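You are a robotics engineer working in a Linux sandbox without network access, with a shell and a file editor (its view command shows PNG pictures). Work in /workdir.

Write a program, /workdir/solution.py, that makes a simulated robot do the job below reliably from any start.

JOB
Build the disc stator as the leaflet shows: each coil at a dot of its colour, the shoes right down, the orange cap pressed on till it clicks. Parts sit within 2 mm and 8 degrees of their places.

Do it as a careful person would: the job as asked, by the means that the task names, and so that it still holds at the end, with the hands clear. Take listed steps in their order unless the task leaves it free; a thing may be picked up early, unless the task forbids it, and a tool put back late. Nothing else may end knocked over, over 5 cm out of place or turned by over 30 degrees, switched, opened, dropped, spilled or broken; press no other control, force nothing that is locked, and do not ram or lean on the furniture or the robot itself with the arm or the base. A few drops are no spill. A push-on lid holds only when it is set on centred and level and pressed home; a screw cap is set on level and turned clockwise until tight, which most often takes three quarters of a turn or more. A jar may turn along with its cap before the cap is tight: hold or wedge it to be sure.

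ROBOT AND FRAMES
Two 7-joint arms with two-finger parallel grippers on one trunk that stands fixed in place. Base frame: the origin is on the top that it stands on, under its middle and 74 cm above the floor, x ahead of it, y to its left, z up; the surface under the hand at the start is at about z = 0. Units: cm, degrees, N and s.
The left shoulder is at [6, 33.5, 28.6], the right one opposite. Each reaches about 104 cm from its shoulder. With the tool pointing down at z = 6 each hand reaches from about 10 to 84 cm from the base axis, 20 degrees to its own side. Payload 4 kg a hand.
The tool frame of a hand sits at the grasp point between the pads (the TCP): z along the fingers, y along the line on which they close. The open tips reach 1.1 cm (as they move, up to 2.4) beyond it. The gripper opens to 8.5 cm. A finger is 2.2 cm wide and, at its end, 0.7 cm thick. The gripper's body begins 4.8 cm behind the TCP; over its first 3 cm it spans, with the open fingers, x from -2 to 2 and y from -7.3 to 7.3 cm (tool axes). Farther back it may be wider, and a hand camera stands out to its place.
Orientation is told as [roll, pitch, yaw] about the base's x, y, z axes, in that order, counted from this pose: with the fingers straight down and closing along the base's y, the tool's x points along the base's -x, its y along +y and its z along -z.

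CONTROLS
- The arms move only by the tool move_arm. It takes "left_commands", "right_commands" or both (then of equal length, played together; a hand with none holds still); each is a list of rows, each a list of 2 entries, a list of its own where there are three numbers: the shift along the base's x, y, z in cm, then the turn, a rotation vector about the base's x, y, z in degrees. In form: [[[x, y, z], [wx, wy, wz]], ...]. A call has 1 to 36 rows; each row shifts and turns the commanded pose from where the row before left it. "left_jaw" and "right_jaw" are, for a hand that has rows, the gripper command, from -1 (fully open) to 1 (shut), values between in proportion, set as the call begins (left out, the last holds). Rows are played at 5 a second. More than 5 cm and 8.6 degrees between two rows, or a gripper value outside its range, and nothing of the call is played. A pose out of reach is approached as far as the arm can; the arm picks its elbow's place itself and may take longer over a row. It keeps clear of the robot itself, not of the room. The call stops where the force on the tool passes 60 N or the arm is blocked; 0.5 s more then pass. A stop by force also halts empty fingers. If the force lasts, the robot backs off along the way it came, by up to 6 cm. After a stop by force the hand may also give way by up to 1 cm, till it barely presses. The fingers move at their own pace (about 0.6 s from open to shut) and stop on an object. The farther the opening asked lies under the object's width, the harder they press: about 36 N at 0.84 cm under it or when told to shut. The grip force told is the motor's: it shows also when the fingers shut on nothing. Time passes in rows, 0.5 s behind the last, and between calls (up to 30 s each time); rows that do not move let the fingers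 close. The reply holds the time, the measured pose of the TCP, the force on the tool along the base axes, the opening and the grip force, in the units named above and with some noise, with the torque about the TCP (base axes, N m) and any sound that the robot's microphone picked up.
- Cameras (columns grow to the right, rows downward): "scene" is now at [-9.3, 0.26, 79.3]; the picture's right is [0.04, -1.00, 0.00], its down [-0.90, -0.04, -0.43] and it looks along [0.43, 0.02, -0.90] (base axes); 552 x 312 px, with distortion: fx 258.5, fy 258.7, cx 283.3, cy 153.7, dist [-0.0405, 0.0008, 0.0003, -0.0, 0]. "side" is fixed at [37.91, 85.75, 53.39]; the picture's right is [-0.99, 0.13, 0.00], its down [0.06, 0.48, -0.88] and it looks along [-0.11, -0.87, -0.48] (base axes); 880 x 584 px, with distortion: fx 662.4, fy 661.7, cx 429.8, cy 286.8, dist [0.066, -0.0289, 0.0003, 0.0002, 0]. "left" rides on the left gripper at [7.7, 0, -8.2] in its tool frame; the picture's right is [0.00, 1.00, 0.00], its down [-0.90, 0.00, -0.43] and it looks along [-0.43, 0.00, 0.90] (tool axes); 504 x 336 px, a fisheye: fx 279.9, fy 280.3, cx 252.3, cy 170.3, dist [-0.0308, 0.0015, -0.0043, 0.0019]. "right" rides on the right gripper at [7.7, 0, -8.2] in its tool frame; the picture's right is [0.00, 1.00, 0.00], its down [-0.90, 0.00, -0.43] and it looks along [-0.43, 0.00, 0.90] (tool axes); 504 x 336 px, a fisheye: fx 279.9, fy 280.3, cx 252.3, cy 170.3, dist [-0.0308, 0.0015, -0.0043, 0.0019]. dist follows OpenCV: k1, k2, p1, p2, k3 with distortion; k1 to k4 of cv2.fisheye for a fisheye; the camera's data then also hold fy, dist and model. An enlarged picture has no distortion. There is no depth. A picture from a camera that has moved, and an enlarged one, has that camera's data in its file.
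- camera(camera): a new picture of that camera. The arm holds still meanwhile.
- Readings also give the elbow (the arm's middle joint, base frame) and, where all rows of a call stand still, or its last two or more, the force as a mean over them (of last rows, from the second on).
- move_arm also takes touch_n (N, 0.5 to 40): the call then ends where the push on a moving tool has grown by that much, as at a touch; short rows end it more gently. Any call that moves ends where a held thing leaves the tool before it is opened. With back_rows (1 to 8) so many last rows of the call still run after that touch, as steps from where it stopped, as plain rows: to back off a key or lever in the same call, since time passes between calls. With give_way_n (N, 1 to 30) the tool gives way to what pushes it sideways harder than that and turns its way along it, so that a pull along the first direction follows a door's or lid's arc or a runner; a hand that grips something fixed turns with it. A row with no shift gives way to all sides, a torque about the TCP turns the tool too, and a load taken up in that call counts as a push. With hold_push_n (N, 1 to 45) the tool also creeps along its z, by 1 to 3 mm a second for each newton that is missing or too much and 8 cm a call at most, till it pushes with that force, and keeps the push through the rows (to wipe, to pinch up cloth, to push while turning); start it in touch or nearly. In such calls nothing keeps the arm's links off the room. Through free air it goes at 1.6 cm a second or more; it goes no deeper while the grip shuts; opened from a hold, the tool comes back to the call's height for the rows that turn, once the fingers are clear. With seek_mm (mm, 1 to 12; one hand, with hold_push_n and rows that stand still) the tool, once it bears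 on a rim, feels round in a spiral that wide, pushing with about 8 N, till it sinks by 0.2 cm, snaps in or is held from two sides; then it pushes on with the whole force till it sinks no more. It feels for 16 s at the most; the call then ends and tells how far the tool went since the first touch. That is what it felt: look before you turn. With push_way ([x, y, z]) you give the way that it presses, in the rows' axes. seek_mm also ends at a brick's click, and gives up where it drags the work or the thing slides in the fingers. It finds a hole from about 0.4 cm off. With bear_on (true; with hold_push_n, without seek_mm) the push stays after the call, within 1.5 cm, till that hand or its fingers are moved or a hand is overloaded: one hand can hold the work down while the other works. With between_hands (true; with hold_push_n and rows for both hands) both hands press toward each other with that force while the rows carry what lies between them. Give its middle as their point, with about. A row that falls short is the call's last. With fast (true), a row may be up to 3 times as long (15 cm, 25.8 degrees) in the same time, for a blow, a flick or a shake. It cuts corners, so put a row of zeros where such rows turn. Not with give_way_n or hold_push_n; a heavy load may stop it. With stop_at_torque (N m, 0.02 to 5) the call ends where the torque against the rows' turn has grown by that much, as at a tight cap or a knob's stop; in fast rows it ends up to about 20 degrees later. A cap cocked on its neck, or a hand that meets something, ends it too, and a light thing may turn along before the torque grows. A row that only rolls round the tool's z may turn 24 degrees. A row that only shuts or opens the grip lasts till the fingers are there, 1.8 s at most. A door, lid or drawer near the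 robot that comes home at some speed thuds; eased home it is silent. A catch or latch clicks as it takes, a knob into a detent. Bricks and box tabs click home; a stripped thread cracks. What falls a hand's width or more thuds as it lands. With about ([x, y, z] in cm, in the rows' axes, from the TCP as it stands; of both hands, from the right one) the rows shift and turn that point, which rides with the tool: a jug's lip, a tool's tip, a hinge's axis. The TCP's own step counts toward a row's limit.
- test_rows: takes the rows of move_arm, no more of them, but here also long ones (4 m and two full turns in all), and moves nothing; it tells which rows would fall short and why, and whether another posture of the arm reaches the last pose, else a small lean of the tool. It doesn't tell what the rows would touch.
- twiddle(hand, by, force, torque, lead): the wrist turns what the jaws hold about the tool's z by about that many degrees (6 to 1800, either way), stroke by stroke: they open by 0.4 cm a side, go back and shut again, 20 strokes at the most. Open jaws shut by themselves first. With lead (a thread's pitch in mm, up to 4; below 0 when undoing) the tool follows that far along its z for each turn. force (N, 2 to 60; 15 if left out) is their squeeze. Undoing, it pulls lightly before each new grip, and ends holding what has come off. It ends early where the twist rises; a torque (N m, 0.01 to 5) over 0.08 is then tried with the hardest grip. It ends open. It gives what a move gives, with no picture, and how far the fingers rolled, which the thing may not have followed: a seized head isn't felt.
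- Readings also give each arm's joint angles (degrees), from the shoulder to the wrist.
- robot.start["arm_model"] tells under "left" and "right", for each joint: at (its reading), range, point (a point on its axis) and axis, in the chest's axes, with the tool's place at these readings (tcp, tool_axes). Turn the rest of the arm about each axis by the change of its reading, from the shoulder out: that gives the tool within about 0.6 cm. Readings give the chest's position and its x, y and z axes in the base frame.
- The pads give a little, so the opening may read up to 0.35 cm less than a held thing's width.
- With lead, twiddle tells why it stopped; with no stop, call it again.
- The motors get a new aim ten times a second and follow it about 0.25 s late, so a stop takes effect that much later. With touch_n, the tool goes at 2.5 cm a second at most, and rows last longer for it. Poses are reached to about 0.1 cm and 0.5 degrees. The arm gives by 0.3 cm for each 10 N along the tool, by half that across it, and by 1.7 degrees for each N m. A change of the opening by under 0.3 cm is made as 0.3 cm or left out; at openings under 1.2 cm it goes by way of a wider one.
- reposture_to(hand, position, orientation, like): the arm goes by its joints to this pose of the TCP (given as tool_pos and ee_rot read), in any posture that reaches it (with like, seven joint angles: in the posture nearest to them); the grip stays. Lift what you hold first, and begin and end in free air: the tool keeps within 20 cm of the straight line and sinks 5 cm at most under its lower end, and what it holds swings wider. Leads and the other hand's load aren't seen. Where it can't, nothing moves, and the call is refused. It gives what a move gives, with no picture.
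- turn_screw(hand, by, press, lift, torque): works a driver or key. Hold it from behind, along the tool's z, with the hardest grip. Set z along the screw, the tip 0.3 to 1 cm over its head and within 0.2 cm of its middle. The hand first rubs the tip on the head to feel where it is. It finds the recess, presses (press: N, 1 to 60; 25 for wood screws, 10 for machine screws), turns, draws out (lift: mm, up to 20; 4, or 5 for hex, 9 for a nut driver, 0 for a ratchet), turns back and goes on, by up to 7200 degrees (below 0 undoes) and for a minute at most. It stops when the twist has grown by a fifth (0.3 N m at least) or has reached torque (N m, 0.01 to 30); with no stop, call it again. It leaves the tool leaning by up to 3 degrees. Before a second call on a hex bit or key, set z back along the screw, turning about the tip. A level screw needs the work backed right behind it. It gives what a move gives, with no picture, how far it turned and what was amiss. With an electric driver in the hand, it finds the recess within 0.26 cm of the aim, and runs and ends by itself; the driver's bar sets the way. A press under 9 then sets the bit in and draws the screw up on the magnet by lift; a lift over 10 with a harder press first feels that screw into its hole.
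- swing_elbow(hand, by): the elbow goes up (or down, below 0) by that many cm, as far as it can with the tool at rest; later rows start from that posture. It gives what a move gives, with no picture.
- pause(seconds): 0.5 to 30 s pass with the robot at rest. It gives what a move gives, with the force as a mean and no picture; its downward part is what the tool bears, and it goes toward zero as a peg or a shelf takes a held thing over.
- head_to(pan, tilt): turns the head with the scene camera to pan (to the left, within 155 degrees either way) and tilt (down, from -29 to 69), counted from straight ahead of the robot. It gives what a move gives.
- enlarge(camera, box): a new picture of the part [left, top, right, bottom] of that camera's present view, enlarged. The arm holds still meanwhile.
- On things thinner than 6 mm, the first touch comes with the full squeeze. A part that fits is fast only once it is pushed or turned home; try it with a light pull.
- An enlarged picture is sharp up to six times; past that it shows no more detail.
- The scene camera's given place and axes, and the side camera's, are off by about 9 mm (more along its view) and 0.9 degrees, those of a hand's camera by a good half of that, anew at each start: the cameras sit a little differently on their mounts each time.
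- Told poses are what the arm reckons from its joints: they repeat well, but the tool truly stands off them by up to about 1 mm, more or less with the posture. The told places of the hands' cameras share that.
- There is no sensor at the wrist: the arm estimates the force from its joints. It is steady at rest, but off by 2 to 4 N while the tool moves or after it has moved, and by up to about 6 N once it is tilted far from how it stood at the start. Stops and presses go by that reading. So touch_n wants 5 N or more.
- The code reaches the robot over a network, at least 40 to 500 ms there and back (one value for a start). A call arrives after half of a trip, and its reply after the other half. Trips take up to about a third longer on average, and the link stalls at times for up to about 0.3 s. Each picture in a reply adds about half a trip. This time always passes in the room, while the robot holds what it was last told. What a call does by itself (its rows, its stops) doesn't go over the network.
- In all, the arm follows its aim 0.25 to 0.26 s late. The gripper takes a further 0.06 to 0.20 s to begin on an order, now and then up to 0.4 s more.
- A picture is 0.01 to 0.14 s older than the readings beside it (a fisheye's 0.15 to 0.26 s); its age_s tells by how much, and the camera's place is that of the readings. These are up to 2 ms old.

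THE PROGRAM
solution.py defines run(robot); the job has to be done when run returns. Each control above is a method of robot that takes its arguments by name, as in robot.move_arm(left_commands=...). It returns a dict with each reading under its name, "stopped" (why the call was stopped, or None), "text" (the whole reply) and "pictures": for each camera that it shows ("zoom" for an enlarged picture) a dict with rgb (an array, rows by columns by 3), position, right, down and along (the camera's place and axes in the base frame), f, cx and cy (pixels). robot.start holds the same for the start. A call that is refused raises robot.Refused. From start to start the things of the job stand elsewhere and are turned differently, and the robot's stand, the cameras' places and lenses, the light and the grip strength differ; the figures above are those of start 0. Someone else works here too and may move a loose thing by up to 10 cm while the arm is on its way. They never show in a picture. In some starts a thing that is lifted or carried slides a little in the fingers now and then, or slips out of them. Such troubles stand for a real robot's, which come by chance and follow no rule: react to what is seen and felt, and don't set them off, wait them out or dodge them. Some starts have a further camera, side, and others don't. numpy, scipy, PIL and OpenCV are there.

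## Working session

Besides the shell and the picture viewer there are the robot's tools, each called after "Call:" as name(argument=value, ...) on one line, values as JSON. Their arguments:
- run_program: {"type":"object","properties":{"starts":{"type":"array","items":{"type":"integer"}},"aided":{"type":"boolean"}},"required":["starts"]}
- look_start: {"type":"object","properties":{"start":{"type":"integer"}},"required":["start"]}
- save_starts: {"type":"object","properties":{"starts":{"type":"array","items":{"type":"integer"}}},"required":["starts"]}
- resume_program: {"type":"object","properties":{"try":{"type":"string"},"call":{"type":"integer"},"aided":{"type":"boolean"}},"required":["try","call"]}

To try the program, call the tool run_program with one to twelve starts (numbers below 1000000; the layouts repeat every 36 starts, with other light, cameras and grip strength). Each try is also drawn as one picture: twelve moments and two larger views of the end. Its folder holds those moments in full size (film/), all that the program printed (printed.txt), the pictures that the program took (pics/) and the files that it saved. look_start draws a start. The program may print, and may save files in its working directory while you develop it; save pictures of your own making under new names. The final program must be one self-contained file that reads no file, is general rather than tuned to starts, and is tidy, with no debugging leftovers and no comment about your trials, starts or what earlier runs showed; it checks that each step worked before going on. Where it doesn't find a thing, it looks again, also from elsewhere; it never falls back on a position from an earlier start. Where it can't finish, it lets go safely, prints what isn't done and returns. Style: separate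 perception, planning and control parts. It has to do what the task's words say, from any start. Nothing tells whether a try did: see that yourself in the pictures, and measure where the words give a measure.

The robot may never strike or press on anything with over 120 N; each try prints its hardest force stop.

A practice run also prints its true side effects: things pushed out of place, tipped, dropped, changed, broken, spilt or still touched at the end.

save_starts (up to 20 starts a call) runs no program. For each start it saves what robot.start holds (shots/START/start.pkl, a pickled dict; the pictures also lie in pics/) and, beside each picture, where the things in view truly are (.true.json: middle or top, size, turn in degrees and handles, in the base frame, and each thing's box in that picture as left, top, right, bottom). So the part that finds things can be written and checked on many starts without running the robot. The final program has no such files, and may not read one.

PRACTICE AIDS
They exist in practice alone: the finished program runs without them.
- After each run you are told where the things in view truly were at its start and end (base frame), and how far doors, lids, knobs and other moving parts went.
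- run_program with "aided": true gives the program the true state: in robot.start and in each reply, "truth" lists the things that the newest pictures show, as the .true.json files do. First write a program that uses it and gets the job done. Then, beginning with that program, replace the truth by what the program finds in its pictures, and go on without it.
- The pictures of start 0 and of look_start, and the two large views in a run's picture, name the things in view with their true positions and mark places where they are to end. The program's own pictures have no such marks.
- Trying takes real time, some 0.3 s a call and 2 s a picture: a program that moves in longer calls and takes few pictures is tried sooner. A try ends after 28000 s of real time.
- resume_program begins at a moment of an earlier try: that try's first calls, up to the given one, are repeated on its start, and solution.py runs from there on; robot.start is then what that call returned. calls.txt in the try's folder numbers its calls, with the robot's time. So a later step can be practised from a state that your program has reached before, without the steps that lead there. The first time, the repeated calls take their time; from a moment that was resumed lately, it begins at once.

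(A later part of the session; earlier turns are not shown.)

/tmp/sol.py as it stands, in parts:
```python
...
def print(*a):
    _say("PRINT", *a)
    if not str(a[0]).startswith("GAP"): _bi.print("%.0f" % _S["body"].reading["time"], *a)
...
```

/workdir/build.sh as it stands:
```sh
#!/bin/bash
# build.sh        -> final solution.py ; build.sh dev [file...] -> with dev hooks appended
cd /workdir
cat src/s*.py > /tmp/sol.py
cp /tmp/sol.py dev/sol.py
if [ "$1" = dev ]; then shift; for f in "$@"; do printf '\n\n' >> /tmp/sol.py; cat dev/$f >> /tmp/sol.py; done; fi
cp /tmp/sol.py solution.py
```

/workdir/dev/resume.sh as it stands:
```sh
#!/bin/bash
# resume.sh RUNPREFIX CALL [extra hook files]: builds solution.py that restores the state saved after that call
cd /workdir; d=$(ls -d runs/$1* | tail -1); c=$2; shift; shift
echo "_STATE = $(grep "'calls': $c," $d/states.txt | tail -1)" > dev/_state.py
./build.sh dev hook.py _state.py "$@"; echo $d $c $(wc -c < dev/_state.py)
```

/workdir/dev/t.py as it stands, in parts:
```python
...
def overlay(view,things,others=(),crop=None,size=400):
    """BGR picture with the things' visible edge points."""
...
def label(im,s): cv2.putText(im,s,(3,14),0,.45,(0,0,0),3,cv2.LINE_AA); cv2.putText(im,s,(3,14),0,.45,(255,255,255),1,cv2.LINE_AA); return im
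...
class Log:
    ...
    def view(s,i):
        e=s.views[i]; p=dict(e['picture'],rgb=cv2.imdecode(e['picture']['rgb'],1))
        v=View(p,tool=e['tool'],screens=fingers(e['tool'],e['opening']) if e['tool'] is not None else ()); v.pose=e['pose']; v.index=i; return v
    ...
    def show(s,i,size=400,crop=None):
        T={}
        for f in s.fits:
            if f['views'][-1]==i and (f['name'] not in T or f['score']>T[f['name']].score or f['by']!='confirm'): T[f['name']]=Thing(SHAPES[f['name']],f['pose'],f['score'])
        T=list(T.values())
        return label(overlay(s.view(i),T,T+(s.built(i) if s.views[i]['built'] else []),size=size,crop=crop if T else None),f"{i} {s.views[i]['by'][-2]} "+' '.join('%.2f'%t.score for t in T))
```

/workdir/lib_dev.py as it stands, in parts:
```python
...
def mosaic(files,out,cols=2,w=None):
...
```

View /workdir/runs/012_start0/film.png

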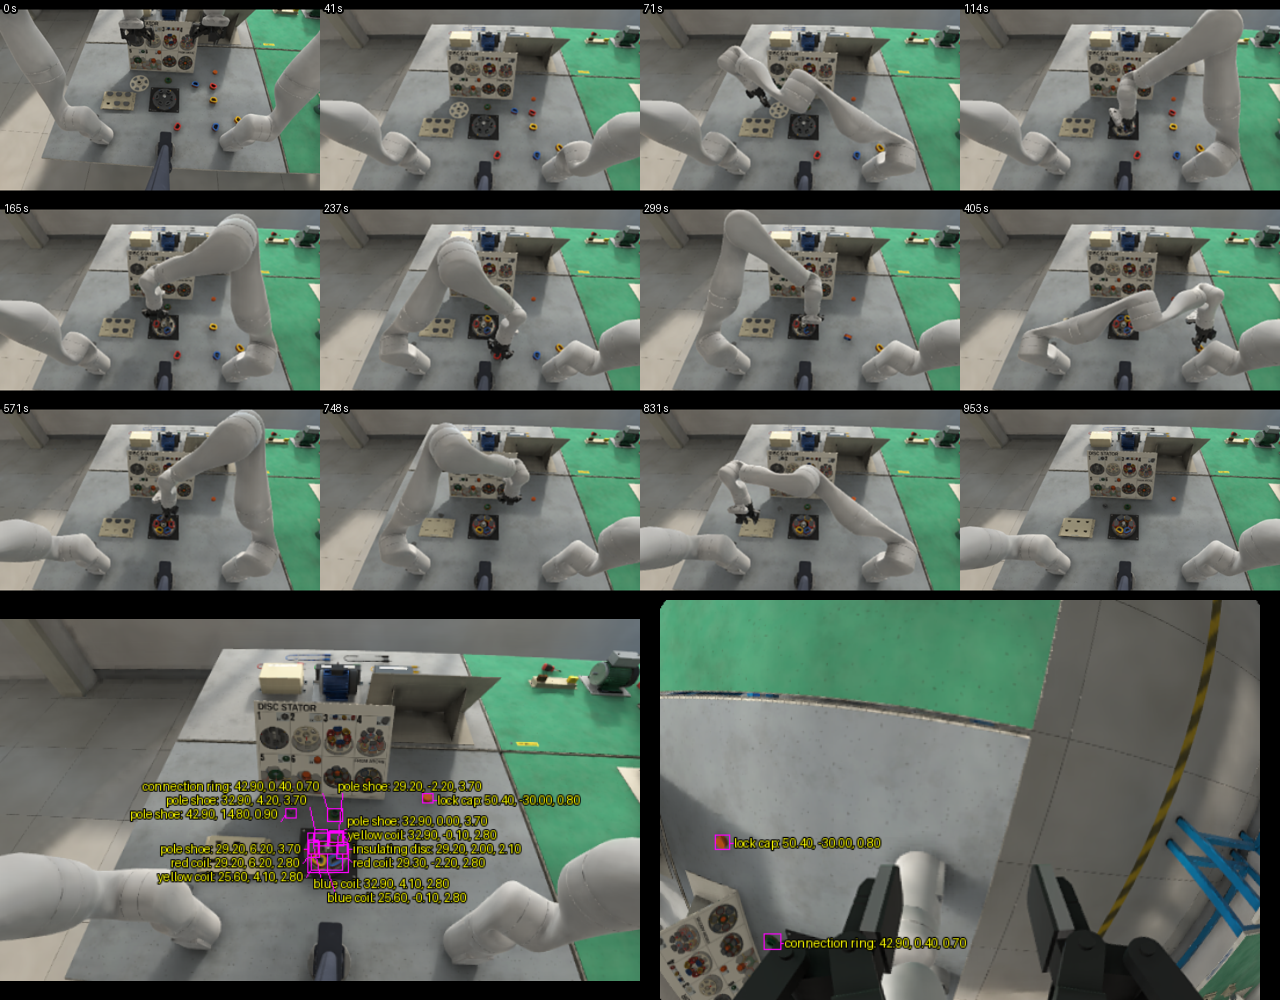

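```bash
cd /workdir && cut -c1-250 runs/012_start0/log.txt | sed 's/np.float64//g' | awk '($1>540 && $1<556) || ($1>436 && $1<442) || ($1>462 && $1<473)' | cut -c1-200; echo; cut -c1-250 runs/012_start0/log.txt | sed 's/np.float64//g' | awk '$1>697' | grep -v "fit confirm" | grep -vE "#[0-9]+ move_arm . [0-9]+ +(\{'(left|right)_jaw': [-.0-9]+\} )?\[[^|]*$" | cut -c1-180; ls start0/pics; grep -o '"marks".*\|"places".*\|"goal.*' shots/0/pics/000_scene.true.json | head -c 600; python -c "
import json;d=json.load(open('shots/0/pics/000_scene.true.json'));print(d.keys());print([ (t['name'],t['size']) for t in d['things']][:20])"
```

```text
 436.6  164   #189 move_arm l 10 {'touch_n': 7.0} [36.16, -15.95, 3.51] F [-1.0, -0.0, -0.0] o 4.69 q3 5 q7 54 
 438.0  166   #190 move_arm l 1 {'left_jaw': 0.59} [36.11, -15.99, 3.56] F [-1.0, -0.0, 0.0] o 3.29 q3 5 q7 54 
 439.5  168   #191 move_arm l 2  [36.16, -15.98, 6.07] F [-1.0, -0.0, 0.0] o 3.29 q3 5 q7 54 
 441.2  170   #192 move_arm l 26  [35.65, -14.93, 13.03] F [-0.0, 0.0, 1.0] o 1.78 q3 9 q7 46  || stopped in row 4 (left hand): the held thing left the tool; the commanded pose is now the measured one
 441.2  170 PRINT Setback: the yellow coil slipped out of the fingers.
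 463.2  191   #202 move_arm l 10 {'touch_n': 7.0} [39.03, -17.21, 3.25] F [-0.0, 2.0, 1.0] o 5.63 q3 17 q7 -49 
 464.8  192   #203 move_arm l 1 {'left_jaw': 0.35} [39.05, -17.19, 3.26] F [-0.0, 1.0, 1.0] o 4.09 q3 17 q7 -49 
 466.2  194   #204 move_arm l 2  [39.04, -17.17, 5.82] F [-1.0, -0.0, -1.0] o 4.09 q3 17 q7 -51 
 472.3  201   #205 move_arm l 18  [38.53, -16.07, 4.57] F [-1.0, 1.0, 1.0] o 2.73 q3 30 q7 -137  || stopped in row 18 (left hand): the held thing left the tool; the commanded pose is now the measured 
 472.3  201 PRINT Setback: the yellow coil slipped out of the fingers.
 541.3  304   #231 move_arm r 10 {'touch_n': 7.0} [24.58, 29.67, 4.15] F [-0.0, -1.0, 2.0] o 3.81 q3 -6 q7 14 
 542.7  305   #232 move_arm r 1 {'right_jaw': 0.72} [24.57, 29.68, 4.17] F [-1.0, -2.0, 2.0] o 2.69 q3 -6 q7 14 
 544.1  306   #233 move_arm r 2  [24.56, 29.65, 6.68] F [-0.0, -3.0, -1.0] o 2.69 q3 -6 q7 14 
 547.5  310   #234 move_arm r 11  [32.85, -0.08, 9.17] F [-2.0, -2.0, -0.0] o 2.69 q3 -2 q7 9 
 547.5  312 refit 129 pole shoe [32.77, -0.1, 5.49] yaw -29.7 tilt 1.0 s 0.63 slid [-0.01, -0.06, -0.09] [-0.1, -1.0, -0.1]
 547.5  312 fit measure_yoke [129] yoke [29.21, 2.11, 0.06] yaw 30.1 tilt 0.1 s 0.85 moved [0.06, 0.11, 0.05] [0.0, 0.0, -0.1]
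 549.7  314   #236 move_arm r 2  [32.9, 0.01, 8.05] F [-1.0, -3.0, -0.0] o 2.69 q3 -2 q7 9 
 549.7  315 refit 132 pole shoe [32.83, 0.09, 4.4] yaw -30.7 tilt 0.3 s 0.64 slid [0.03, -0.0, -0.03] [0.0, 0.1, 0.5]
 549.7  315 fit measure_yoke [132] yoke [29.22, 2.13, 0.06] yaw 30.3 tilt 0.0 s 0.84 moved [0.01, 0.02, 0.0] [0.0, 0.0, 0.1]
 553.4  322   #238 move_arm r 16 {'touch_n': 7.0} [32.93, -0.03, 7.51] F [-1.0, -1.0, -2.0] o 2.69 q3 -2 q7 10  || stopped in row 10 (right hand): TOUCH got
 553.4  322 PRINT GAP pole shoe True 1.13 entry 1.2

 701.8  695   #291 move_arm r 17 {'touch_n': 7.0} [29.26, 6.23, 6.54] F [1.0, -2.0, 2.0] o 2.69 q3 -33 q7 97  || stopped in row 16 (right hand): TOUCH got
 701.8  695 PRINT GAP pole shoe True 0.2 entry 1.2
 703.7  705   #292 move_arm r 5 {'hold_push_n': 12} [29.25, 6.24, 6.53] F [-1.0, -5.0, 10.0] o 2.69 q3 -32 q7 96  || 
 703.7  705 PRINT GAP after push 12 0.19
 705.6  715   #293 move_arm r 5 {'hold_push_n': 25} [29.22, 6.23, 6.46] F [-3.0, -8.0, 24.0] o 2.69 q3 -32 q7 97  || 
 705.6  715 PRINT GAP after push 25 0.12
 709.6  725 fit measure_yoke [217] yoke [29.2, 2.15, 0.06] yaw 30.3 tilt 0.0 s 0.75 moved [0.02, -0.0, -0.03] [-0.0, 0.0, -0.1]
 709.6  725 fit measure_seated [217] pole shoe [29.12, 6.31, 3.04] yaw 90.6 tilt 0.3 s 0.77 moved [-0.06, -0.03, 0.31] [-0.3, 0.1, 0.3]
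 709.6  725 PRINT GAP seated (array([-0.03,  0.06,  0.31]), array([0.1, 0.3, 0.3]))
 709.6  725 HANDLE pole shoe [30.59, 35.2, 0.4] yaw 0.6 tilt 0.0 s 0.83 after call 296
 709.6  725 plan ('right', 'SHIFT', [40.0, 18.0, 0.0], 'lean 7', 'w 2.68 cost 15')
 714.2  731 match 220 pole shoe [30.56, 35.12, 0.51] yaw 0.2 tilt 0.3 s 0.82 [((0.65), 0), ((0.52), 178), ((0.54), 45)]
 714.2  731 fit inspect [220] tray [26.98, 29.64, -0.04] yaw -0.1 tilt 0.1 s 0.36 moved [-0.02, 0.04, -0.04] [-0.1, -0.1, -0.3]
 714.2  732 plan ('right', 'SHIFT', [40.0, 18.0, 0.0], 'lean 7', 'w 2.68 cost 15')
 719.2  735 fit best_of [220, 223] pole shoe [30.54, 35.12, 0.53] yaw -0.0 tilt 1.1 s 0.59 moved [-0.02, 0.01, 0.02] [-0.8, 0.7, -0.2]
 719.2  735 fit best_of [220, 223] pole shoe [30.54, 35.17, 0.57] yaw 0.2 tilt 1.1 s 0.56 moved [0.12, 0.08, -0.99] [0.9, 0.2, 0.9]
 719.2  735 fit best_of [220, 223] pole shoe [30.54, 35.17, 3.46] yaw -0.1 tilt 179.1 s 0.37 moved [0.0, 0.01, -0.01] [0.1, 1.3, -0.1]
 719.2  735 fit best_of [220, 223] pole shoe [31.55, 35.16, 0.59] yaw -1.2 tilt 37.7 s 0.33 moved [-0.12, 0.01, -0.04] [0.9, 7.5, -0.3]
 719.2  735 fit best_of [220, 223] pole shoe [31.34, 35.08, 1.06] yaw 0.2 tilt 32.5 s 0.29 moved [-0.1, 0.05, -0.71] [-2.3, 12.7, -0.3]
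 719.2  735 fit best_of [220, 223] pole shoe [30.8, 36.27, 0.73] yaw -0.9 tilt 41.0 s 0.22 moved [-0.05, -0.12, -0.12] [-4.7, 5.8, 3.7]
 719.2  735 fit best_of [220, 223] pole shoe [30.85, 34.48, 1.27] yaw 6.1 tilt 43.4 s 0.50 moved [0.05, 0.03, -0.81] [3.2, 5.0, -3.3]
 719.2  736 fit best_of [220, 223] pole shoe [29.85, 34.1, 2.04] yaw 157.5 tilt 52.1 s 0.12 moved [0.03, 0.05, -0.14] [-0.9, -1.4, 1.1]
 719.2  738 match 223 pole shoe [30.54, 35.12, 0.53] yaw 0.4 tilt 0.9 s 0.60 [((0.54), 49), ((0.49), 0), ((0.39), 178)]
 719.2  738 fit best_of [220, 223] pole shoe [30.53, 35.12, 0.53] yaw -0.0 tilt 1.2 s 0.59 moved [-0.0, -0.0, -0.0] [-0.1, 0.1, -0.0]
 719.2  738 fit best_of [220, 223] pole shoe [30.53, 35.12, 0.53] yaw -0.0 tilt 1.1 s 0.59 moved [0.0, -0.01, -0.0] [-0.1, 0.4, -0.4]
 719.2  738 fit best_of [220, 223] pole shoe [31.06, 34.47, 1.13] yaw 11.5 tilt 44.2 s 0.42 moved [-0.04, 0.18, 0.23] [4.9, 1.6, -6.1]
 719.2  738 fit best_of [220, 223] pole shoe [30.54, 35.19, 0.59] yaw 0.2 tilt 1.7 s 0.55 moved [0.09, -0.54, -0.95] [1.1, 0.6, -0.4]
 719.2  738 fit best_of [220, 223] pole shoe [30.56, 35.17, 3.46] yaw -0.0 tilt 178.8 s 0.38 moved [0.01, -0.02, -0.03] [0.1, 0.1, -0.2]
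 719.2  738 fit best_of [220, 223] pole shoe [30.63, 35.31, 0.36] yaw 178.6 tilt 1.9 s 0.41 moved [0.02, -0.0, -0.01] [0.2, -1.7, 0.1]
 719.2  738 fit best_of [220, 223] pole shoe [30.97, 34.43, 1.35] yaw 10.9 tilt 48.4 s 0.43 moved [-0.07, -0.41, -0.78] [2.1, 3.6, -3.8]
 726.3  742   #301 move_arm r 10 {'touch_n': 7.0} [30.56, 35.1, 4.21] F [0.0, -2.0, 0.0] o 4.13 q3 -10 q7 18 
 731.1  746   #304 move_arm r 7  [38.35, 21.83, 6.51] F [-0.0, -2.0, 0.0] o 1.19 q3 -8 q7 13  || stopped in row 5 (right hand): the held thing left the tool; the commanded pose is 
 731.1  746 PRINT Setback: the pole shoe slipped out of the fingers.
 732.7  747 HANDLE pole shoe [46.3, -11.39, 0.6] yaw -107.0 tilt 54.1 s 0.81 after call 305
 732.7  748 plan ('left', 'SHIFT', [39.4, -15.9, 0.5], 'lean 42', 'w 3.22 cost 173')
 747.8  759 match 240 pole shoe [49.48, -8.87, 0.44] yaw -1.4 tilt 57.2 s 0.26 [((0.24), 57), ((0.23), 0), ((0.23), 0)]
 747.8  759 PRINT Setback: the pole shoe is not where it was.
 751.2  762 match 242 pole shoe [43.07, 0.58, 1.79] yaw -115.6 tilt 178.8 s 0.46 [((0.54), 52), ((0.5), 52), ((0.47), 53)]
 751.2  763 match 242 pole shoe [48.92, -13.64, 0.36] yaw 13.2 tilt 51.8 s 0.33 [((0.23), 52), ((0.2), 52), ((0.27), 51)]
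 751.2  764 match 242 pole shoe [40.27, -17.34, 0.58] yaw -45.2 tilt 52.7 s 0.15 [((0.12), 51), ((0.11), 51), ((0.1), 51)]
 751.2  765 match 242 pole shoe [49.29, -6.22, 0.36] yaw 10.3 tilt 51.8 s 0.27 [((0.25), 52), ((0.24), 52), ((0.24), 51)]
 751.2  766 match 242 pole shoe [40.96, -15.0, 0.36] yaw 179.4 tilt 51.8 s 0.11 [((0.11), 0), ((0.11), 52), ((0.11), 51)]
 751.2  766 scan [47.0, -11.0, 0.0] []
 759.3  772 match 248 pole shoe [35.79, 28.59, 0.36] yaw -10.4 tilt 51.0 s 0.65 [((0.55), 0), ((0.53), 0), ((0.45), 177)]
 759.3  773 match 248 pole shoe [24.59, 29.55, 1.81] yaw -0.0 tilt 179.3 s 0.25 [((0.25), 0), ((0.23), 0), ((0.22), 53)]
 759.3  774 match 248 pole shoe [21.61, 30.83, 0.4] yaw 0.4 tilt 55.0 s 0.46 [((0.4), 54), ((0.37), 54), ((0.36), 55)]
 759.3  775 match 248 pole shoe [24.58, 34.98, 1.81] yaw -4.2 tilt 178.7 s 0.26 [((0.25), 0), ((0.24), 0), ((0.23), 0)]
 759.3  776 match 248 pole shoe [24.6, 24.07, 1.81] yaw 1.6 tilt 179.8 s 0.27 [((0.24), 0), ((0.23), 0), ((0.23), 51)]
 759.3  777 match 248 pole shoe [31.76, 34.06, 0.58] yaw 6.8 tilt 52.9 s 0.41 [((0.43), 50), ((0.42), 51), ((0.37), 0)]
 759.3  777 match 248 pole shoe [31.74, 24.99, 0.56] yaw -5.3 tilt 51.8 s 0.40 [((0.43), 51), ((0.43), 51), ((0.38), 0)]
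 759.3  778 match 248 pole shoe [31.7, 28.34, 0.57] yaw 5.4 tilt 52.7 s 0.44 [((0.44), 52), ((0.41), 0), ((0.41), 0)]
 759.3  779 match 248 pole shoe [33.23, 34.55, 0.55] yaw 154.6 tilt 50.4 s 0.29 [((0.28), 48), ((0.28), 0), ((0.27), 48)]
 759.3  780 match 248 pole shoe [25.52, 37.52, 0.39] yaw -91.0 tilt 54.6 s 0.33 [((0.31), 53), ((0.3), 54), ((0.3), 55)]
 759.3  781 match 248 pole shoe [24.08, 20.56, 0.41] yaw 91.7 tilt 55.1 s 0.30 [((0.29), 55), ((0.24), 55), ((0.24), 55)]
 759.3  782 match 248 pole shoe [29.06, 20.56, 0.41] yaw 88.1 tilt 55.5 s 0.29 [((0.29), 55), ((0.23), 55), ((0.24), 52)]
 759.3  782 scan [27.0, 30.0, 0.0] ['pole shoe [35.79, 28.59, 0.36] yaw -10.4 tilt 51.0 s 0.65', 'pole shoe [21.61, 30.83, 0.4] yaw 0.4 tilt 55.0 s 0.46', 'pole shoe [31.7, 28.34, 
 759.3  782 HANDLE pole shoe [35.79, 28.59, 0.36] yaw -10.4 tilt 51.0 s 0.65 after call 312
 759.3  782 plan ('right', 'SHIFT', [40.0, 18.0, 0.0], 'lean 7', 'w 3.71 cost 29')
 783.9  798 match 261 pole shoe [35.77, 28.67, 0.39] yaw -11.3 tilt 50.4 s 0.48 [((0.32), 0), ((0.28), 179), ((0.31), 0)]
 783.9  798 match 261 pole shoe [31.47, 30.08, 0.02] yaw -4.9 tilt 0.2 s 0.41 [((0.4), 0), ((0.36), 0)]
 783.9  798 match 261 pole shoe [31.51, 34.46, 0.0] yaw 0.0 tilt 0.5 s 0.36 [((0.35), 0), ((0.31), 0)]
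 783.9  799 match 261 pole shoe [31.51, 23.67, 0.02] yaw 1.8 tilt 0.2 s 0.38 [((0.33), 0), ((0.33), 0)]
 783.9  799 fit inspect [261] tray [27.07, 29.6, 0.0] yaw -0.0 tilt 0.0 s 0.37 moved [0.09, -0.04, 0.0] [0.0, -0.0, 0.1]
 783.9  799 plan ('right', 'SHIFT', [40.0, 18.0, 0.0], 'lean 14', 'w 3.71 cost 30')
 788.3  803 fit best_of [261, 267] pole shoe [35.77, 28.66, 0.42] yaw -10.3 tilt 50.0 s 0.47 moved [-0.0, -0.0, 0.03] [-0.6, 0.5, 0.2]
 788.3  803 fit best_of [261, 267] pole shoe [34.15, 29.24, 0.08] yaw -180.0 tilt 1.4 s 0.28 moved [0.02, 0.07, 0.08] [0.2, -1.4, -0.1]
 788.3  803 fit best_of [261, 267] pole shoe [34.03, 28.73, 1.75] yaw 179.6 tilt 179.0 s 0.00 moved [-0.0, -0.06, -0.05] [0.4, 0.7, 0.2]
 788.3  803 fit best_of [261, 267] pole shoe [34.23, 28.26, 0.12] yaw 180.0 tilt 4.4 s 0.21 moved [0.06, 0.01, 0.12] [-0.6, -4.4, -0.5]
 788.3  803 fit best_of [261, 267] pole shoe [34.71, 30.04, 0.58] yaw -21.4 tilt 49.5 s 0.16 moved [-0.0, 0.1, 0.04] [-2.4, 0.9, 1.2]
 788.3  803 fit best_of [261, 267] pole shoe [34.56, 28.71, 2.04] yaw -142.1 tilt 174.9 s 0.05 moved [0.01, -0.01, 0.24] [2.5, 2.1, 0.7]
 788.3  803 fit best_of [261, 267] pole shoe [33.92, 29.02, 0.19] yaw 169.9 tilt 52.0 s 0.20 moved [-0.02, -0.02, -0.2] [-0.2, -0.4, 1.6]
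 788.3  803 fit best_of [261, 267] pole shoe [33.09, 28.95, 0.82] yaw -12.0 tilt 53.0 s 0.07 moved [-0.01, -0.05, 0.43] [-2.7, 0.3, 4.1]
 788.3  804 match 267 pole shoe [35.86, 28.69, 0.32] yaw -9.4 tilt 49.3 s 0.77 [((0.5), 49), ((0.39), 1), ((0.37), 0)]
 788.3  804 fit best_of [261, 267] pole shoe [35.77, 28.66, 0.42] yaw -10.3 tilt 50.0 s 0.47 moved [0.0, -0.0, -0.0] [-0.0, 0.0, -0.0]
 788.3  805 fit best_of [261, 267] pole shoe [35.77, 28.66, 0.42] yaw -10.2 tilt 50.0 s 0.47 moved [-0.1, -0.02, 0.09] [0.2, -0.7, -0.5]
 788.3  805 fit best_of [261, 267] pole shoe [35.7, 28.33, 0.43] yaw 166.7 tilt 49.9 s 0.28 moved [-0.04, 0.02, 0.04] [1.7, -0.6, 1.0]
 788.3  805 fit best_of [261, 267] pole shoe [34.89, 28.88, 0.13] yaw -8.3 tilt 11.9 s 0.28 moved [-0.08, 0.01, 0.02] [0.1, -10.7, 2.9]
 788.3  805 fit best_of [261, 267] pole shoe [34.66, 28.91, 0.33] yaw -8.6 tilt 12.0 s 0.16 moved [0.03, 0.08, 0.29] [0.1, -11.6, -4.4]
 788.3  805 fit best_of [261, 267] pole shoe [35.83, 28.95, 0.38] yaw 172.3 tilt 48.9 s 0.24 moved [-0.11, -0.03, 0.09] [-0.8, 1.1, 1.1]
 788.3  805 fit best_of [261, 267] pole shoe [34.15, 27.55, 0.08] yaw -179.8 tilt 1.5 s 0.26 moved [-0.06, 0.03, 0.08] [0.1, -0.3, 0.2]
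 794.6  809   #318 move_arm r 9 {'touch_n': 7.0} [34.65, 28.89, 3.24] F [-0.0, -0.0, -1.0] o 5.11 q3 -5 q7 90 
 800.6  815 refit 284 pole shoe [39.96, 18.16, 2.05] yaw -60.0 tilt 0.4 s 0.43 slid [-0.17, 0.06, 0.45] [0.1, -0.0, 0.2]
 805.5  819   #323 move_arm r 13 {'touch_n': 7.0} [40.73, 16.64, 2.81] F [0.0, 1.0, 2.0] o 3.57 q3 -29 q7 99 
 808.4  821 HANDLE pole shoe [40.0, 18.0, 0.0] yaw -60.0 tilt 0.0 s 1.00 after call 325
 808.4  821 plan ('right', 'seat', [25.6, 0.0, 2.7], 'lean 0', 'w 2.68 cost 2')
 811.4  825 match 286 pole shoe [39.97, 18.05, -0.05] yaw -60.4 tilt 0.1 s 0.57 [((0.39), 45), ((0.36), 179), ((0.35), 52)]
 811.4  825 plan ('right', 'seat', [25.6, 0.0, 2.7], 'lean 0', 'w 2.68 cost 2')
 815.2  828 fit best_of [286, 288] pole shoe [40.11, 18.02, -0.02] yaw -62.7 tilt 2.5 s 0.30 moved [0.1, -0.03, 0.03] [0.8, -2.5, -2.3]
 815.2  828 fit best_of [286, 288] pole shoe [40.49, 17.09, 0.33] yaw -58.1 tilt 41.0 s 0.19 moved [-0.06, 0.06, 0.09] [2.8, 4.8, -0.4]
 815.2  828 fit best_of [286, 288] pole shoe [39.96, 17.98, 2.32] yaw -60.9 tilt 177.8 s 0.06 moved [0.02, 0.04, 0.5] [1.4, -1.7, -0.2]
 815.2  828 fit best_of [286, 288] pole shoe [40.64, 19.02, 0.66] yaw 136.8 tilt 51.1 s 0.15 moved [0.01, -0.05, 0.1] [-1.5, -0.3, -1.9]
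 815.2  828 fit best_of [286, 288] pole shoe [39.65, 18.72, 0.52] yaw -61.8 tilt 41.4 s 0.16 moved [-0.0, 0.08, 0.26] [-6.1, -3.7, -1.9]
 815.2  828 fit best_of [286, 288] pole shoe [38.77, 18.06, 0.38] yaw 103.0 tilt 44.2 s 0.12 moved [-0.04, -0.03, -0.11] [3.0, -8.3, 0.1]
 815.2  828 fit best_of [286, 288] pole shoe [41.35, 18.35, 0.39] yaw -67.2 tilt 50.3 s 0.26 moved [0.06, 0.05, -0.15] [5.0, 2.1, 1.4]
 815.2  828 fit best_of [286, 288] pole shoe [40.08, 19.21, 0.68] yaw -76.6 tilt 52.2 s 0.13 moved [0.01, -0.05, 0.32] [-0.2, -5.0, 0.4]
 815.2  830 match 288 pole shoe [40.21, 18.08, 0.02] yaw -59.8 tilt 0.3 s 0.30 [((0.25), 176), ((0.25), 50), ((0.19), 178)]
 815.2  830 fit best_of [286, 288] pole shoe [40.12, 18.04, -0.03] yaw -62.6 tilt 3.2 s 0.28 moved [0.01, 0.0, -0.01] [0.5, -0.6, 0.1]
 815.2  830 fit best_of [286, 288] pole shoe [40.11, 18.02, -0.02] yaw -62.5 tilt 2.5 s 0.31 moved [-0.14, -0.07, -0.04] [0.7, -2.6, -2.7]
 815.2  830 fit best_of [286, 288] pole shoe [40.41, 18.3, 2.29] yaw -60.4 tilt 176.8 s 0.15 moved [-0.25, -0.03, 0.46] [-2.6, 1.1, 2.2]
 815.2  830 fit best_of [286, 288] pole shoe [41.34, 18.35, 0.39] yaw -66.9 tilt 49.6 s 0.27 moved [0.06, 0.01, -0.16] [4.9, 1.5, -0.4]
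 815.2  830 fit best_of [286, 288] pole shoe [40.31, 18.51, 1.92] yaw -175.4 tilt 177.1 s 0.07 moved [-0.09, 0.02, 0.13] [-1.6, -1.8, 0.2]
 815.2  831 fit best_of [286, 288] pole shoe [41.15, 18.49, 0.21] yaw -175.9 tilt 49.6 s 0.10 moved [0.03, 0.08, -0.13] [2.4, 1.5, 3.8]
 815.2  831 fit best_of [286, 288] pole shoe [40.41, 19.24, 0.48] yaw 76.7 tilt 54.2 s 0.10 moved [-0.12, -0.04, 0.1] [0.3, 0.8, -2.1]
 815.2  831 PRINT Setback: the pole shoe does not lie as it seemed to.
 815.2  831 HANDLE pole shoe [39.97, 18.04, 0.0] yaw -60.4 tilt 0.0 s 0.57 after call 329
 815.2  831 plan ('right', 'seat', [25.6, 0.0, 2.7], 'lean 0', 'w 2.68 cost 2')
< truncated lines 129-168 >
...[((0.25), 175), ((0.28), 50), ((0.2), 0)]
 847.7  867 fit best_of [328, 330] pole shoe [40.08, 18.02, 0.02] yaw -60.6 tilt 2.3 s 0.31 moved [0.0, -0.0, -0.0] [-0.1, -0.1, 0.0]
 847.7  867 fit best_of [328, 330] pole shoe [40.07, 18.02, 0.01] yaw -60.6 tilt 2.2 s 0.31 moved [-0.07, -0.06, 0.0] [0.3, -2.2, 0.9]
 847.7  867 fit best_of [328, 330] pole shoe [40.42, 18.21, 2.2] yaw -61.3 tilt 176.5 s 0.20 moved [-0.2, -0.07, 0.37] [-1.1, 0.7, 0.6]
 847.7  867 fit best_of [328, 330] pole shoe [41.3, 18.38, 0.39] yaw -65.8 tilt 49.5 s 0.26 moved [0.04, 0.01, -0.16] [4.6, 1.9, 1.0]
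 847.7  867 fit best_of [328, 330] pole shoe [40.03, 17.51, 0.38] yaw 73.8 tilt 2.9 s 0.18 moved [-0.17, -0.1, 0.38] [1.9, 1.9, 1.6]
 847.7  867 fit best_of [328, 330] pole shoe [40.99, 17.5, 0.58] yaw 36.5 tilt 52.6 s 0.11 moved [0.03, 0.03, -0.02] [0.4, -0.8, 5.5]
 847.7  868 fit best_of [328, 330] pole shoe [40.53, 17.04, 0.22] yaw -59.1 tilt 42.6 s 0.18 moved [-0.32, 0.11, -0.02] [7.7, 6.8, -1.4]
 847.7  868 PRINT Setback: the pole shoe does not lie as it seemed to.
 847.7  868 HANDLE pole shoe [31.76, 34.06, 0.58] yaw 6.8 tilt 52.9 s 0.41 after call 341
 847.7  868 plan None
 855.4  874 match 347 pole shoe [31.32, 35.71, 0.39] yaw 0.4 tilt 0.0 s 0.38 [((0.36), 0), ((0.31), 52), ((0.33), 0)]
 855.4  874 PRINT Setback: the pole shoe is not where it was.
 855.4  874 HANDLE pole shoe [31.74, 24.99, 0.56] yaw -5.3 tilt 51.8 s 0.40 after call 343
 855.4  874 plan None
 860.7  880 match 349 pole shoe [31.31, 24.72, 0.4] yaw 0.3 tilt 0.0 s 0.36 [((0.36), 0), ((0.32), 53), ((0.29), 53)]
 860.7  880 PRINT Setback: the pole shoe is not where it was.
 860.7  880 HANDLE pole shoe [39.94, 17.99, 0.0] yaw -61.1 tilt 0.0 s 0.53 after call 345
 860.7  880 plan ('right', 'seat', [25.6, 0.0, 2.7], 'lean 0', 'w 2.68 cost 2')
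 867.1  885 match 351 pole shoe [39.91, 18.01, -0.02] yaw -61.0 tilt 0.0 s 0.52 [((0.4), 46), ((0.38), 179), ((0.33), 47)]
 867.1  885 plan ('right', 'seat', [25.6, 0.0, 2.7], 'lean 0', 'w 2.68 cost 2')
 871.1  887 fit best_of [351, 353] pole shoe [40.06, 18.04, -0.02] yaw -62.4 tilt 1.9 s 0.33 moved [0.12, 0.02, 0.0] [0.8, -1.7, -1.4]
 871.1  887 fit best_of [351, 353] pole shoe [40.47, 17.09, 0.2] yaw -58.3 tilt 40.4 s 0.16 moved [-0.06, 0.08, -0.03] [3.7, 5.3, -0.5]
 871.1  887 fit best_of [351, 353] pole shoe [39.99, 17.99, 2.4] yaw -60.6 tilt 179.8 s 0.08 moved [-0.08, -0.01, 0.55] [-0.3, 0.5, -0.4]
 871.1  887 fit best_of [351, 353] pole shoe [39.6, 18.69, 0.53] yaw -60.4 tilt 41.3 s 0.16 moved [-0.02, 0.08, 0.26] [-5.7, -3.1, -0.6]
 871.1  888 fit best_of [351, 353] pole shoe [40.57, 19.02, 0.67] yaw 138.4 tilt 51.8 s 0.17 moved [-0.07, -0.08, 0.09] [-2.2, 0.0, -1.2]
 871.1  888 fit best_of [351, 353] pole shoe [38.72, 17.98, 0.36] yaw 103.1 tilt 44.1 s 0.14 moved [-0.07, -0.04, -0.13] [1.0, -7.4, -0.5]
 871.1  888 fit best_of [351, 353] pole shoe [40.9, 17.71, 0.64] yaw -81.6 tilt 49.8 s 0.20 moved [0.05, 0.01, 0.1] [-0.3, 2.0, -1.9]
 871.1  888 fit best_of [351, 353] pole shoe [39.7, 16.96, 0.86] yaw -39.4 tilt 49.3 s 0.14 moved [-0.14, -0.13, 0.33] [1.4, -5.7, 2.7]
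 871.1  889 match 353 pole shoe [40.09, 18.04, 0.01] yaw -59.7 tilt 0.2 s 0.29 [((0.25), 176), ((0.27), 50), ((0.24), 51)]
 871.1  889 fit best_of [351, 353] pole shoe [40.07, 18.03, -0.02] yaw -61.9 tilt 1.9 s 0.31 moved [0.0, -0.01, -0.0] [-0.1, -0.1, 0.5]
 871.1  889 fit best_of [351, 353] pole shoe [40.07, 18.03, -0.02] yaw -61.9 tilt 1.8 s 0.31 moved [-0.05, -0.02, -0.03] [0.6, -1.8, -2.2]
 871.1  889 fit best_of [351, 353] pole shoe [40.41, 18.28, 2.32] yaw -60.3 tilt 178.2 s 0.19 moved [-0.25, -0.04, 0.5] [-1.6, 2.4, 1.9]
 871.1  890 fit best_of [351, 353] pole shoe [41.28, 18.41, 0.18] yaw -65.1 tilt 49.3 s 0.24 moved [0.03, 0.05, -0.36] [5.4, 2.6, 3.5]
 871.1  890 fit best_of [351, 353] pole shoe [40.91, 17.73, 0.6] yaw -81.4 tilt 49.4 s 0.20 moved [-0.09, -0.06, 0.07] [-2.7, 2.2, -0.1]
 871.1  890 fit best_of [351, 353] pole shoe [40.14, 19.07, 0.38] yaw 90.0 tilt 52.4 s 0.16 moved [-0.15, -0.02, 0.02] [1.1, 1.1, 1.6]
 871.1  890 fit best_of [351, 353] pole shoe [41.06, 17.61, 0.51] yaw 47.6 tilt 52.9 s 0.16 moved [0.04, 0.03, -0.06] [-0.1, 0.2, 1.3]
 871.1  890 PRINT Setback: the pole shoe does not lie as it seemed to.
 871.1  890 HANDLE pole shoe [39.91, 18.01, 0.0] yaw -61.0 tilt 0.0 s 0.52 after call 349
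 871.1  890 plan ('right', 'seat', [25.6, 0.0, 2.7], 'lean 0', 'w 2.68 cost 2')
 876.9  895 match 370 pole shoe [39.97, 18.03, -0.06] yaw -59.9 tilt 0.1 s 0.52 [((0.38), 46), ((0.35), 178), ((0.34), 53)]
 876.9  895 plan ('right', 'seat', [25.6, 0.0, 2.7], 'lean 0', 'w 2.68 cost 2')
 881.2  897 fit best_of [370, 372] pole shoe [40.07, 18.04, 0.02] yaw -63.1 tilt 2.1 s 0.31 moved [0.07, -0.01, 0.08] [1.0, -2.0, -3.2]
 881.2  897 fit best_of [370, 372] pole shoe [40.49, 17.14, 0.44] yaw -58.8 tilt 39.7 s 0.16 moved [0.01, 0.15, 0.23] [5.1, 5.1, 0.0]
 881.2  897 fit best_of [370, 372] pole shoe [39.97, 18.0, 2.33] yaw -60.4 tilt 178.2 s 0.07 moved [0.03, 0.05, 0.5] [-0.1, -0.4, 0.2]
 881.2  897 fit best_of [370, 372] pole shoe [40.65, 19.08, 0.73] yaw 139.1 tilt 53.3 s 0.16 moved [0.03, -0.03, 0.14] [-0.2, -1.1, -1.8]
 881.2  898 fit best_of [370, 372] pole shoe [39.02, 18.67, 0.5] yaw -39.1 tilt 51.3 s 0.05 moved [0.09, 0.04, 0.15] [-0.9, -2.0, -5.3]
 881.2  898 fit best_of [370, 372] pole shoe [38.61, 17.91, 0.26] yaw 101.1 tilt 48.1 s 0.13 moved [-0.02, -0.02, -0.27] [-1.2, -5.5, -0.4]
 881.2  898 fit best_of [370, 372] pole shoe [41.28, 18.35, 0.47] yaw -66.7 tilt 49.4 s 0.24 moved [0.04, 0.05, -0.07] [5.3, 2.8, 0.5]
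 881.2  898 fit best_of [370, 372] pole shoe [39.63, 18.71, 0.62] yaw -58.3 tilt 43.5 s 0.16 moved [-0.04, 0.07, 0.34] [-3.5, -5.1, -0.9]
 881.2  899 match 372 pole shoe [40.18, 18.09, -0.01] yaw -61.9 tilt 0.2 s 0.34 [((0.24), 176), ((0.28), 49), ((0.23), 53)]
 881.2  899 fit best_of [370, 372] pole shoe [40.08, 18.05, 0.02] yaw -63.2 tilt 2.6 s 0.30 moved [-0.0, 0.01, -0.0] [0.6, -0.1, -0.1]
 881.2  899 fit best_of [370, 372] pole shoe [40.07, 18.04, 0.03] yaw -63.2 tilt 2.1 s 0.31 moved [-0.14, -0.07, 0.04] [1.3, -1.9, -1.3]
 881.2  900 fit best_of [370, 372] pole shoe [40.52, 18.21, 1.99] yaw -61.0 tilt 174.8 s 0.14 moved [-0.11, -0.02, 0.16] [1.5, -0.7, 1.3]
 881.2  900 fit best_of [370, 372] pole shoe [41.26, 18.34, 0.46] yaw -66.7 tilt 48.7 s 0.25 moved [-0.01, -0.0, -0.08] [5.4, 1.7, 0.6]
 881.2  900 fit best_of [370, 372] pole shoe [40.27, 19.18, 0.2] yaw 9.2 tilt 55.0 s 0.11 moved [0.16, 0.13, -0.39] [1.3, -0.8, -0.4]
 881.2  900 fit best_of [370, 372] pole shoe [41.31, 17.78, 0.21] yaw 47.5 tilt 52.0 s 0.16 moved [0.2, 0.12, -0.34] [0.6, 0.7, 4.1]
 881.2  900 fit best_of [370, 372] pole shoe [40.52, 17.08, 0.26] yaw -59.8 tilt 41.4 s 0.18 moved [-0.33, 0.14, 0.02] [8.3, 6.3, -1.0]
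 881.2  900 PRINT Setback: the pole shoe does not lie as it seemed to.
 881.2  900 HANDLE pole shoe [39.97, 18.03, 0.0] yaw -59.9 tilt 0.0 s 0.52 after call 353
 881.2  900 plan ('right', 'seat', [25.6, 0.0, 2.7], 'lean 0', 'w 2.68 cost 2')
 887.3  905 match 389 pole shoe [39.95, 18.01, -0.05] yaw -60.6 tilt 0.1 s 0.52 [((0.36), 47), ((0.32), 179), ((0.35), 52)]
 887.3  905 plan ('right', 'seat', [25.6, 0.0, 2.7], 'lean 0', 'w 2.68 cost 2')
 894.3  908 fit best_of [389, 391] pole shoe [39.93, 17.93, -0.02] yaw -60.1 tilt 1.9 s 0.40 moved [-0.03, -0.05, 0.03] [-1.7, -1.0, 0.4]
 894.3  908 fit best_of [389, 391] pole shoe [40.46, 17.11, 0.31] yaw -63.2 tilt 39.8 s 0.26 moved [-0.15, 0.08, 0.09] [7.6, 1.5, -0.6]
 894.3  909 fit best_of [389, 391] pole shoe [39.99, 18.06, 2.32] yaw -60.3 tilt 176.1 s 0.14 moved [-0.1, -0.01, 0.49] [-3.3, -1.0, 0.1]
 894.3  909 fit best_of [389, 391] pole shoe [40.59, 19.09, 0.71] yaw 139.0 tilt 51.4 s 0.12 moved [0.03, 0.03, 0.15] [0.4, 3.3, 0.0]
 894.3  909 fit best_of [389, 391] pole shoe [38.82, 18.09, 0.61] yaw 98.9 tilt 49.3 s 0.24 moved [0.07, 0.05, 0.07] [1.2, -2.6, -2.6]
 894.3  909 fit best_of [389, 391] pole shoe [39.74, 17.02, 0.65] yaw -38.9 tilt 51.3 s 0.28 moved [-0.1, -0.1, 0.09] [0.1, -2.9, 2.4]
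 894.3  909 fit best_of [389, 391] pole shoe [40.18, 17.17, 0.94] yaw -164.9 tilt 52.8 s 0.18 moved [-0.06, -0.02, 0.36] [-0.5, 2.0, 2.3]
 894.3  909 fit best_of [389, 391] pole shoe [38.97, 18.6, 0.71] yaw -42.6 tilt 51.4 s 0.18 moved [0.01, -0.03, 0.36] [-2.3, 1.0, -0.7]
 894.3  910 match 391 pole shoe [39.92, 17.95, -0.01] yaw -57.7 tilt 0.1 s 0.42 [((0.34), 0), ((0.31), 52), ((0.25), 177)]
 894.3  910 fit best_of [389, 391] pole shoe [39.95, 17.9, -0.01] yaw -60.3 tilt 3.2 s 0.43 moved [0.01, -0.01, 0.0] [-1.1, -0.7, -0.2]
 894.3  911 fit best_of [389, 391] pole shoe [39.93, 17.93, -0.01] yaw -60.1 tilt 1.9 s 0.40 moved [-0.0, 0.01, -0.01] [-1.6, -0.9, -2.4]
 894.3  911 fit best_of [389, 391] pole shoe [39.94, 17.92, -0.02] yaw -60.3 tilt 2.2 s 0.41 moved [0.23, 0.09, 0.01] [-2.3, -1.1, 1.3]
 894.3  911 fit best_of [389, 391] pole shoe [38.99, 17.09, -0.12] yaw -56.3 tilt 45.7 s 0.33 moved [0.02, 0.04, -0.6] [8.5, -0.1, -5.8]
 894.3  911 fit best_of [389, 391] pole shoe [39.41, 17.7, 2.26] yaw -61.1 tilt 176.9 s 0.14 moved [0.12, 0.16, 0.44] [0.4, -4.3, 0.1]
 894.3  911 fit best_of [389, 391] pole shoe [38.95, 18.27, 0.49] yaw -128.4 tilt 54.6 s 0.12 moved [-0.05, -0.03, -0.1] [-0.7, 1.5, 0.9]
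 894.3  911 fit best_of [389, 391] pole shoe [38.91, 18.11, 0.41] yaw 97.8 tilt 51.4 s 0.23 moved [-0.23, -0.13, -0.15] [-0.0, -1.6, 0.5]
 901.0  914   #358 move_arm r 10 {'touch_n': 7.0} [39.9, 17.96, 3.64] F [-1.0, -0.0, -1.0] o 4.09 q3 14 q7 -18 
 905.3  916   #361 move_arm r 16  [39.04, 16.9, 13.02] F [-1.0, -1.0, 1.0] o 1.15 q3 15 q7 -24  || stopped in row 3 (right hand): the held thing left the tool; the commanded pose i
 905.3  916 PRINT Setback: the pole shoe slipped out of the fingers.
 908.6  920 match 408 pole shoe [32.64, 11.21, 0.6] yaw 132.2 tilt 53.9 s 0.37 [((0.36), 50), ((0.4), 50), ((0.37), 54)]
 908.6  921 match 408 pole shoe [35.49, 5.62, 0.33] yaw 27.9 tilt 48.9 s 0.47 [((0.37), 51), ((0.36), 51), ((0.41), 48)]
 908.6  923 match 408 pole shoe [49.93, 23.59, 0.61] yaw 125.9 tilt 54.9 s 0.54 [((0.42), 50), ((0.4), 51), ((0.32), 55)]
 908.6  924 match 408 pole shoe [30.96, 23.86, 1.81] yaw -0.9 tilt 176.7 s 0.41 [((0.38), 0), ((0.38), 0), ((0.38), 52)]
 908.6  925 match 408 pole shoe [42.86, 14.92, 1.75] yaw 137.7 tilt 178.5 s 0.69 [((0.71), 0), ((0.62), 51), ((0.6), 49)]
 908.6  926 match 408 pole shoe [33.15, 23.63, 0.59] yaw -43.4 tilt 52.7 s 0.37 [((0.34), 52), ((0.3), 52), ((0.29), 50)]
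 908.6  927 match 408 pole shoe [50.81, 17.36, 0.57] yaw 80.5 tilt 51.9 s 0.50 [((0.35), 50), ((0.34), 47), ((0.35), 51)]
 908.6  928 match 408 pole shoe [42.32, 29.04, 0.38] yaw -120.1 tilt 53.4 s 0.25 [((0.24), 53), ((0.22), 54), ((0.21), 55)]
 908.6  930 match 408 pole shoe [25.24, 19.17, 0.37] yaw -96.4 tilt 53.2 s 0.31 [((0.29), 52), ((0.29), 51), ((0.29), 48)]
 908.6  931 match 408 pole shoe [28.95, 19.12, 0.35] yaw 88.5 tilt 51.1 s 0.34 [((0.31), 58), ((0.31), 51), ((0.28), 55)]
 908.6  931 scan [39.0, 17.0, 0.0] ['pole shoe [42.86, 14.92, 1.75] yaw 137.7 tilt 178.5 s 0.69', 'pole shoe [49.93, 23.59, 0.61] yaw 125.9 tilt 54.9 s 0.54', 'pole shoe [50.81, 17
 908.6  931 HANDLE pole shoe [42.86, 14.92, 1.75] yaw 137.7 tilt 178.5 s 0.69 after call 364
 908.6  931 plan ('right', 'SHIFT', [40.4, 17.2, 1.7], 'lean 28', 'w 3.63 cost 283')
 925.9  944 match 419 pole shoe [42.84, 14.91, 1.73] yaw 136.8 tilt 179.4 s 0.58 [((0.48), 0), ((0.4), 0), ((0.36), 53)]
 925.9  945 plan ('right', 'SHIFT', [40.5, 17.2, 1.5], 'lean 28', 'w 3.71 cost 284')
 935.1  951 fit best_of [419, 421] pole shoe [42.84, 14.91, 1.92] yaw 138.6 tilt 179.1 s 0.34 moved [-0.0, 0.02, 0.2] [1.0, -0.0, 1.8]
 935.1  952 fit best_of [419, 421] pole shoe [42.77, 14.89, -0.45] yaw 137.0 tilt 1.1 s 0.28 moved [0.03, 0.03, -0.42] [-0.2, 1.1, 1.7]
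 935.1  952 fit best_of [419, 421] pole shoe [42.82, 14.95, -0.44] yaw 137.3 tilt 0.3 s 0.27 moved [-0.29, 0.03, -0.43] [0.3, 0.2, 2.1]
 935.1  952 fit best_of [419, 421] pole shoe [42.68, 13.59, 0.25] yaw -18.6 tilt 54.4 s 0.11 moved [-0.01, -0.03, -0.35] [-1.0, 0.6, -0.7]
 935.1  952 fit best_of [419, 421] pole shoe [43.21, 16.25, 0.36] yaw 154.5 tilt 52.8 s 0.01 moved [0.01, 0.04, -0.21] [0.7, 0.2, -0.2]
 935.1  952 fit best_of [419, 421] pole shoe [44.12, 15.18, 0.86] yaw -67.5 tilt 54.6 s 0.12 moved [0.0, -0.01, 0.25] [0.6, -1.0, -1.9]
 935.1  952 fit best_of [419, 421] pole shoe [43.54, 13.85, 1.0] yaw -127.8 tilt 56.0 s 0.21 moved [0.04, 0.01, 0.37] [-0.8, -1.7, 0.2]
 935.1  952 fit best_of [419, 421] pole shoe [42.29, 15.53, 0.36] yaw 137.8 tilt 40.7 s 0.17 moved [-0.11, -0.01, 0.12] [-7.1, -7.9, -5.7]
 935.1  954 match 421 pole shoe [42.93, 14.85, 1.84] yaw 137.8 tilt 177.9 s 0.35 [((0.31), 1), ((0.27), 1), ((0.25), 0)]
 935.1  954 fit best_of [419, 421] pole shoe [42.85, 14.91, 1.92] yaw 138.5 tilt 179.0 s 0.33 moved [-0.0, 0.0, -0.0] [0.2, 0.2, -0.1]
 935.1  954 fit best_of [419, 421] pole shoe [42.84, 14.92, 1.92] yaw 138.9 tilt 178.9 s 0.34 moved [-0.1, 0.1, 0.08] [1.7, 0.7, 1.0]
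 935.1  954 fit best_of [419, 421] pole shoe [41.38, 16.0, 0.12] yaw 136.9 tilt 3.8 s 0.05 moved [-0.19, 0.17, 0.16] [1.1, 1.7, 0.9]
 935.1  954 fit best_of [419, 421] pole shoe [41.62, 16.25, 0.12] yaw 136.9 tilt 3.9 s 0.02 moved [-0.2, 0.13, 0.14] [1.2, 1.5, 0.0]
 935.1  954 fit best_of [419, 421] pole shoe [41.74, 15.87, 0.19] yaw 24.5 tilt 0.5 s 0.15 moved [-0.22, 0.18, 0.18] [0.4, 1.2, -0.0]
 935.1  954 fit best_of [419, 421] pole shoe [43.21, 14.84, 1.83] yaw 27.2 tilt 177.9 s 0.17 moved [-0.08, -0.03, 0.05] [-0.0, -0.4, 5.2]
 935.1  954 fit best_of [419, 421] pole shoe [43.44, 14.26, 0.29] yaw 139.0 tilt 58.2 s 0.22 moved [0.18, -0.25, -0.14] [-4.3, -3.3, 0.1]
 935.1  954 PRINT Setback: the pole shoe does not lie as it seemed to.
 935.1  955 HANDLE pole shoe [49.93, 23.59, 0.61] yaw 125.9 tilt 54.9 s 0.54 after call 368
 935.1  955 plan None
 943.4  962 match 438 pole shoe [50.31, 23.89, 0.38] yaw 172.6 tilt 52.6 s 0.55 [((0.53), 53), ((0.5), 53), ((0.47), 53)]
 943.4  962 match 438 pole shoe [51.55, 17.02, 0.0] yaw 179.0 tilt 0.2 s 0.43 [((0.34), 0), ((0.3), 0)]
 943.4  962 plan None
 943.4  962 PRINT Setback: no way was found to take the pole shoe.
 943.4  962 PRINT Not done: too many setbacks in a row
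 953.1  967 END calls 371 real 968 cpu 141
000_left.json
000_left.png
000_right.json
000_right.png
000_scene.json
000_scene.png
000_side.json
000_side.png
dict_keys(['time_s', 'things'])
[('insulating disc', [12.1, 11.9, 1.4]), ('red coil', [3.3, 4.1, 2.2]), ('pole shoe', [2.7, 3.6, 1.8]), ('yellow coil', [3.3, 4.1, 2.2]), ('pole shoe', [2.7, 3.6, 1.8]), ('blue coil', [3.3, 4.1, 2.2]), ('pole shoe', [2.7, 3.6, 1.8]), ('red coil', [3.3, 4.1, 2.2]), ('pole shoe', [2.7, 3.6, 1.8]), ('yellow coil', [3.3, 4.1, 2.2]), ('pole shoe', [2.7, 3.6, 1.8]), ('blue coil', [3.3, 4.1, 2.2]), ('pole shoe', [2.7, 3.6, 1.8]), ('connection ring', [4.8, 4.8, 1.3]), ('lock cap', [2.9, 2.9, 1.5]), ('leaflet', [42.0, 19.3, 26.5])]
```

```bash
cd /workdir
cat > /tmp/r1.py <<'E'
import sys; sys.path.insert(0,'/workdir/dev')
from t import *
lg=Log('012')
ims=[]
for i,c in ((286,(40,18,1)),(288,(40,18,1)),(391,(40,18,1)),(419,(42.9,14.8,.9)),(421,(42.9,14.8,.9)),(261,(35.3,28.7,.9)),(267,(35.3,28.7,.9)),(223,(30.6,35,1.5))):
    ims.append(label(overlay(lg.view(i),[],crop=(c,3.2),size=350),str(i)))
for i in (132,217,248,408): ims.append(lg.show(i,350))
mosaic(ims,'/tmp/a.png',4)
E
python /tmp/r1.py
```

```text
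(no output)
```

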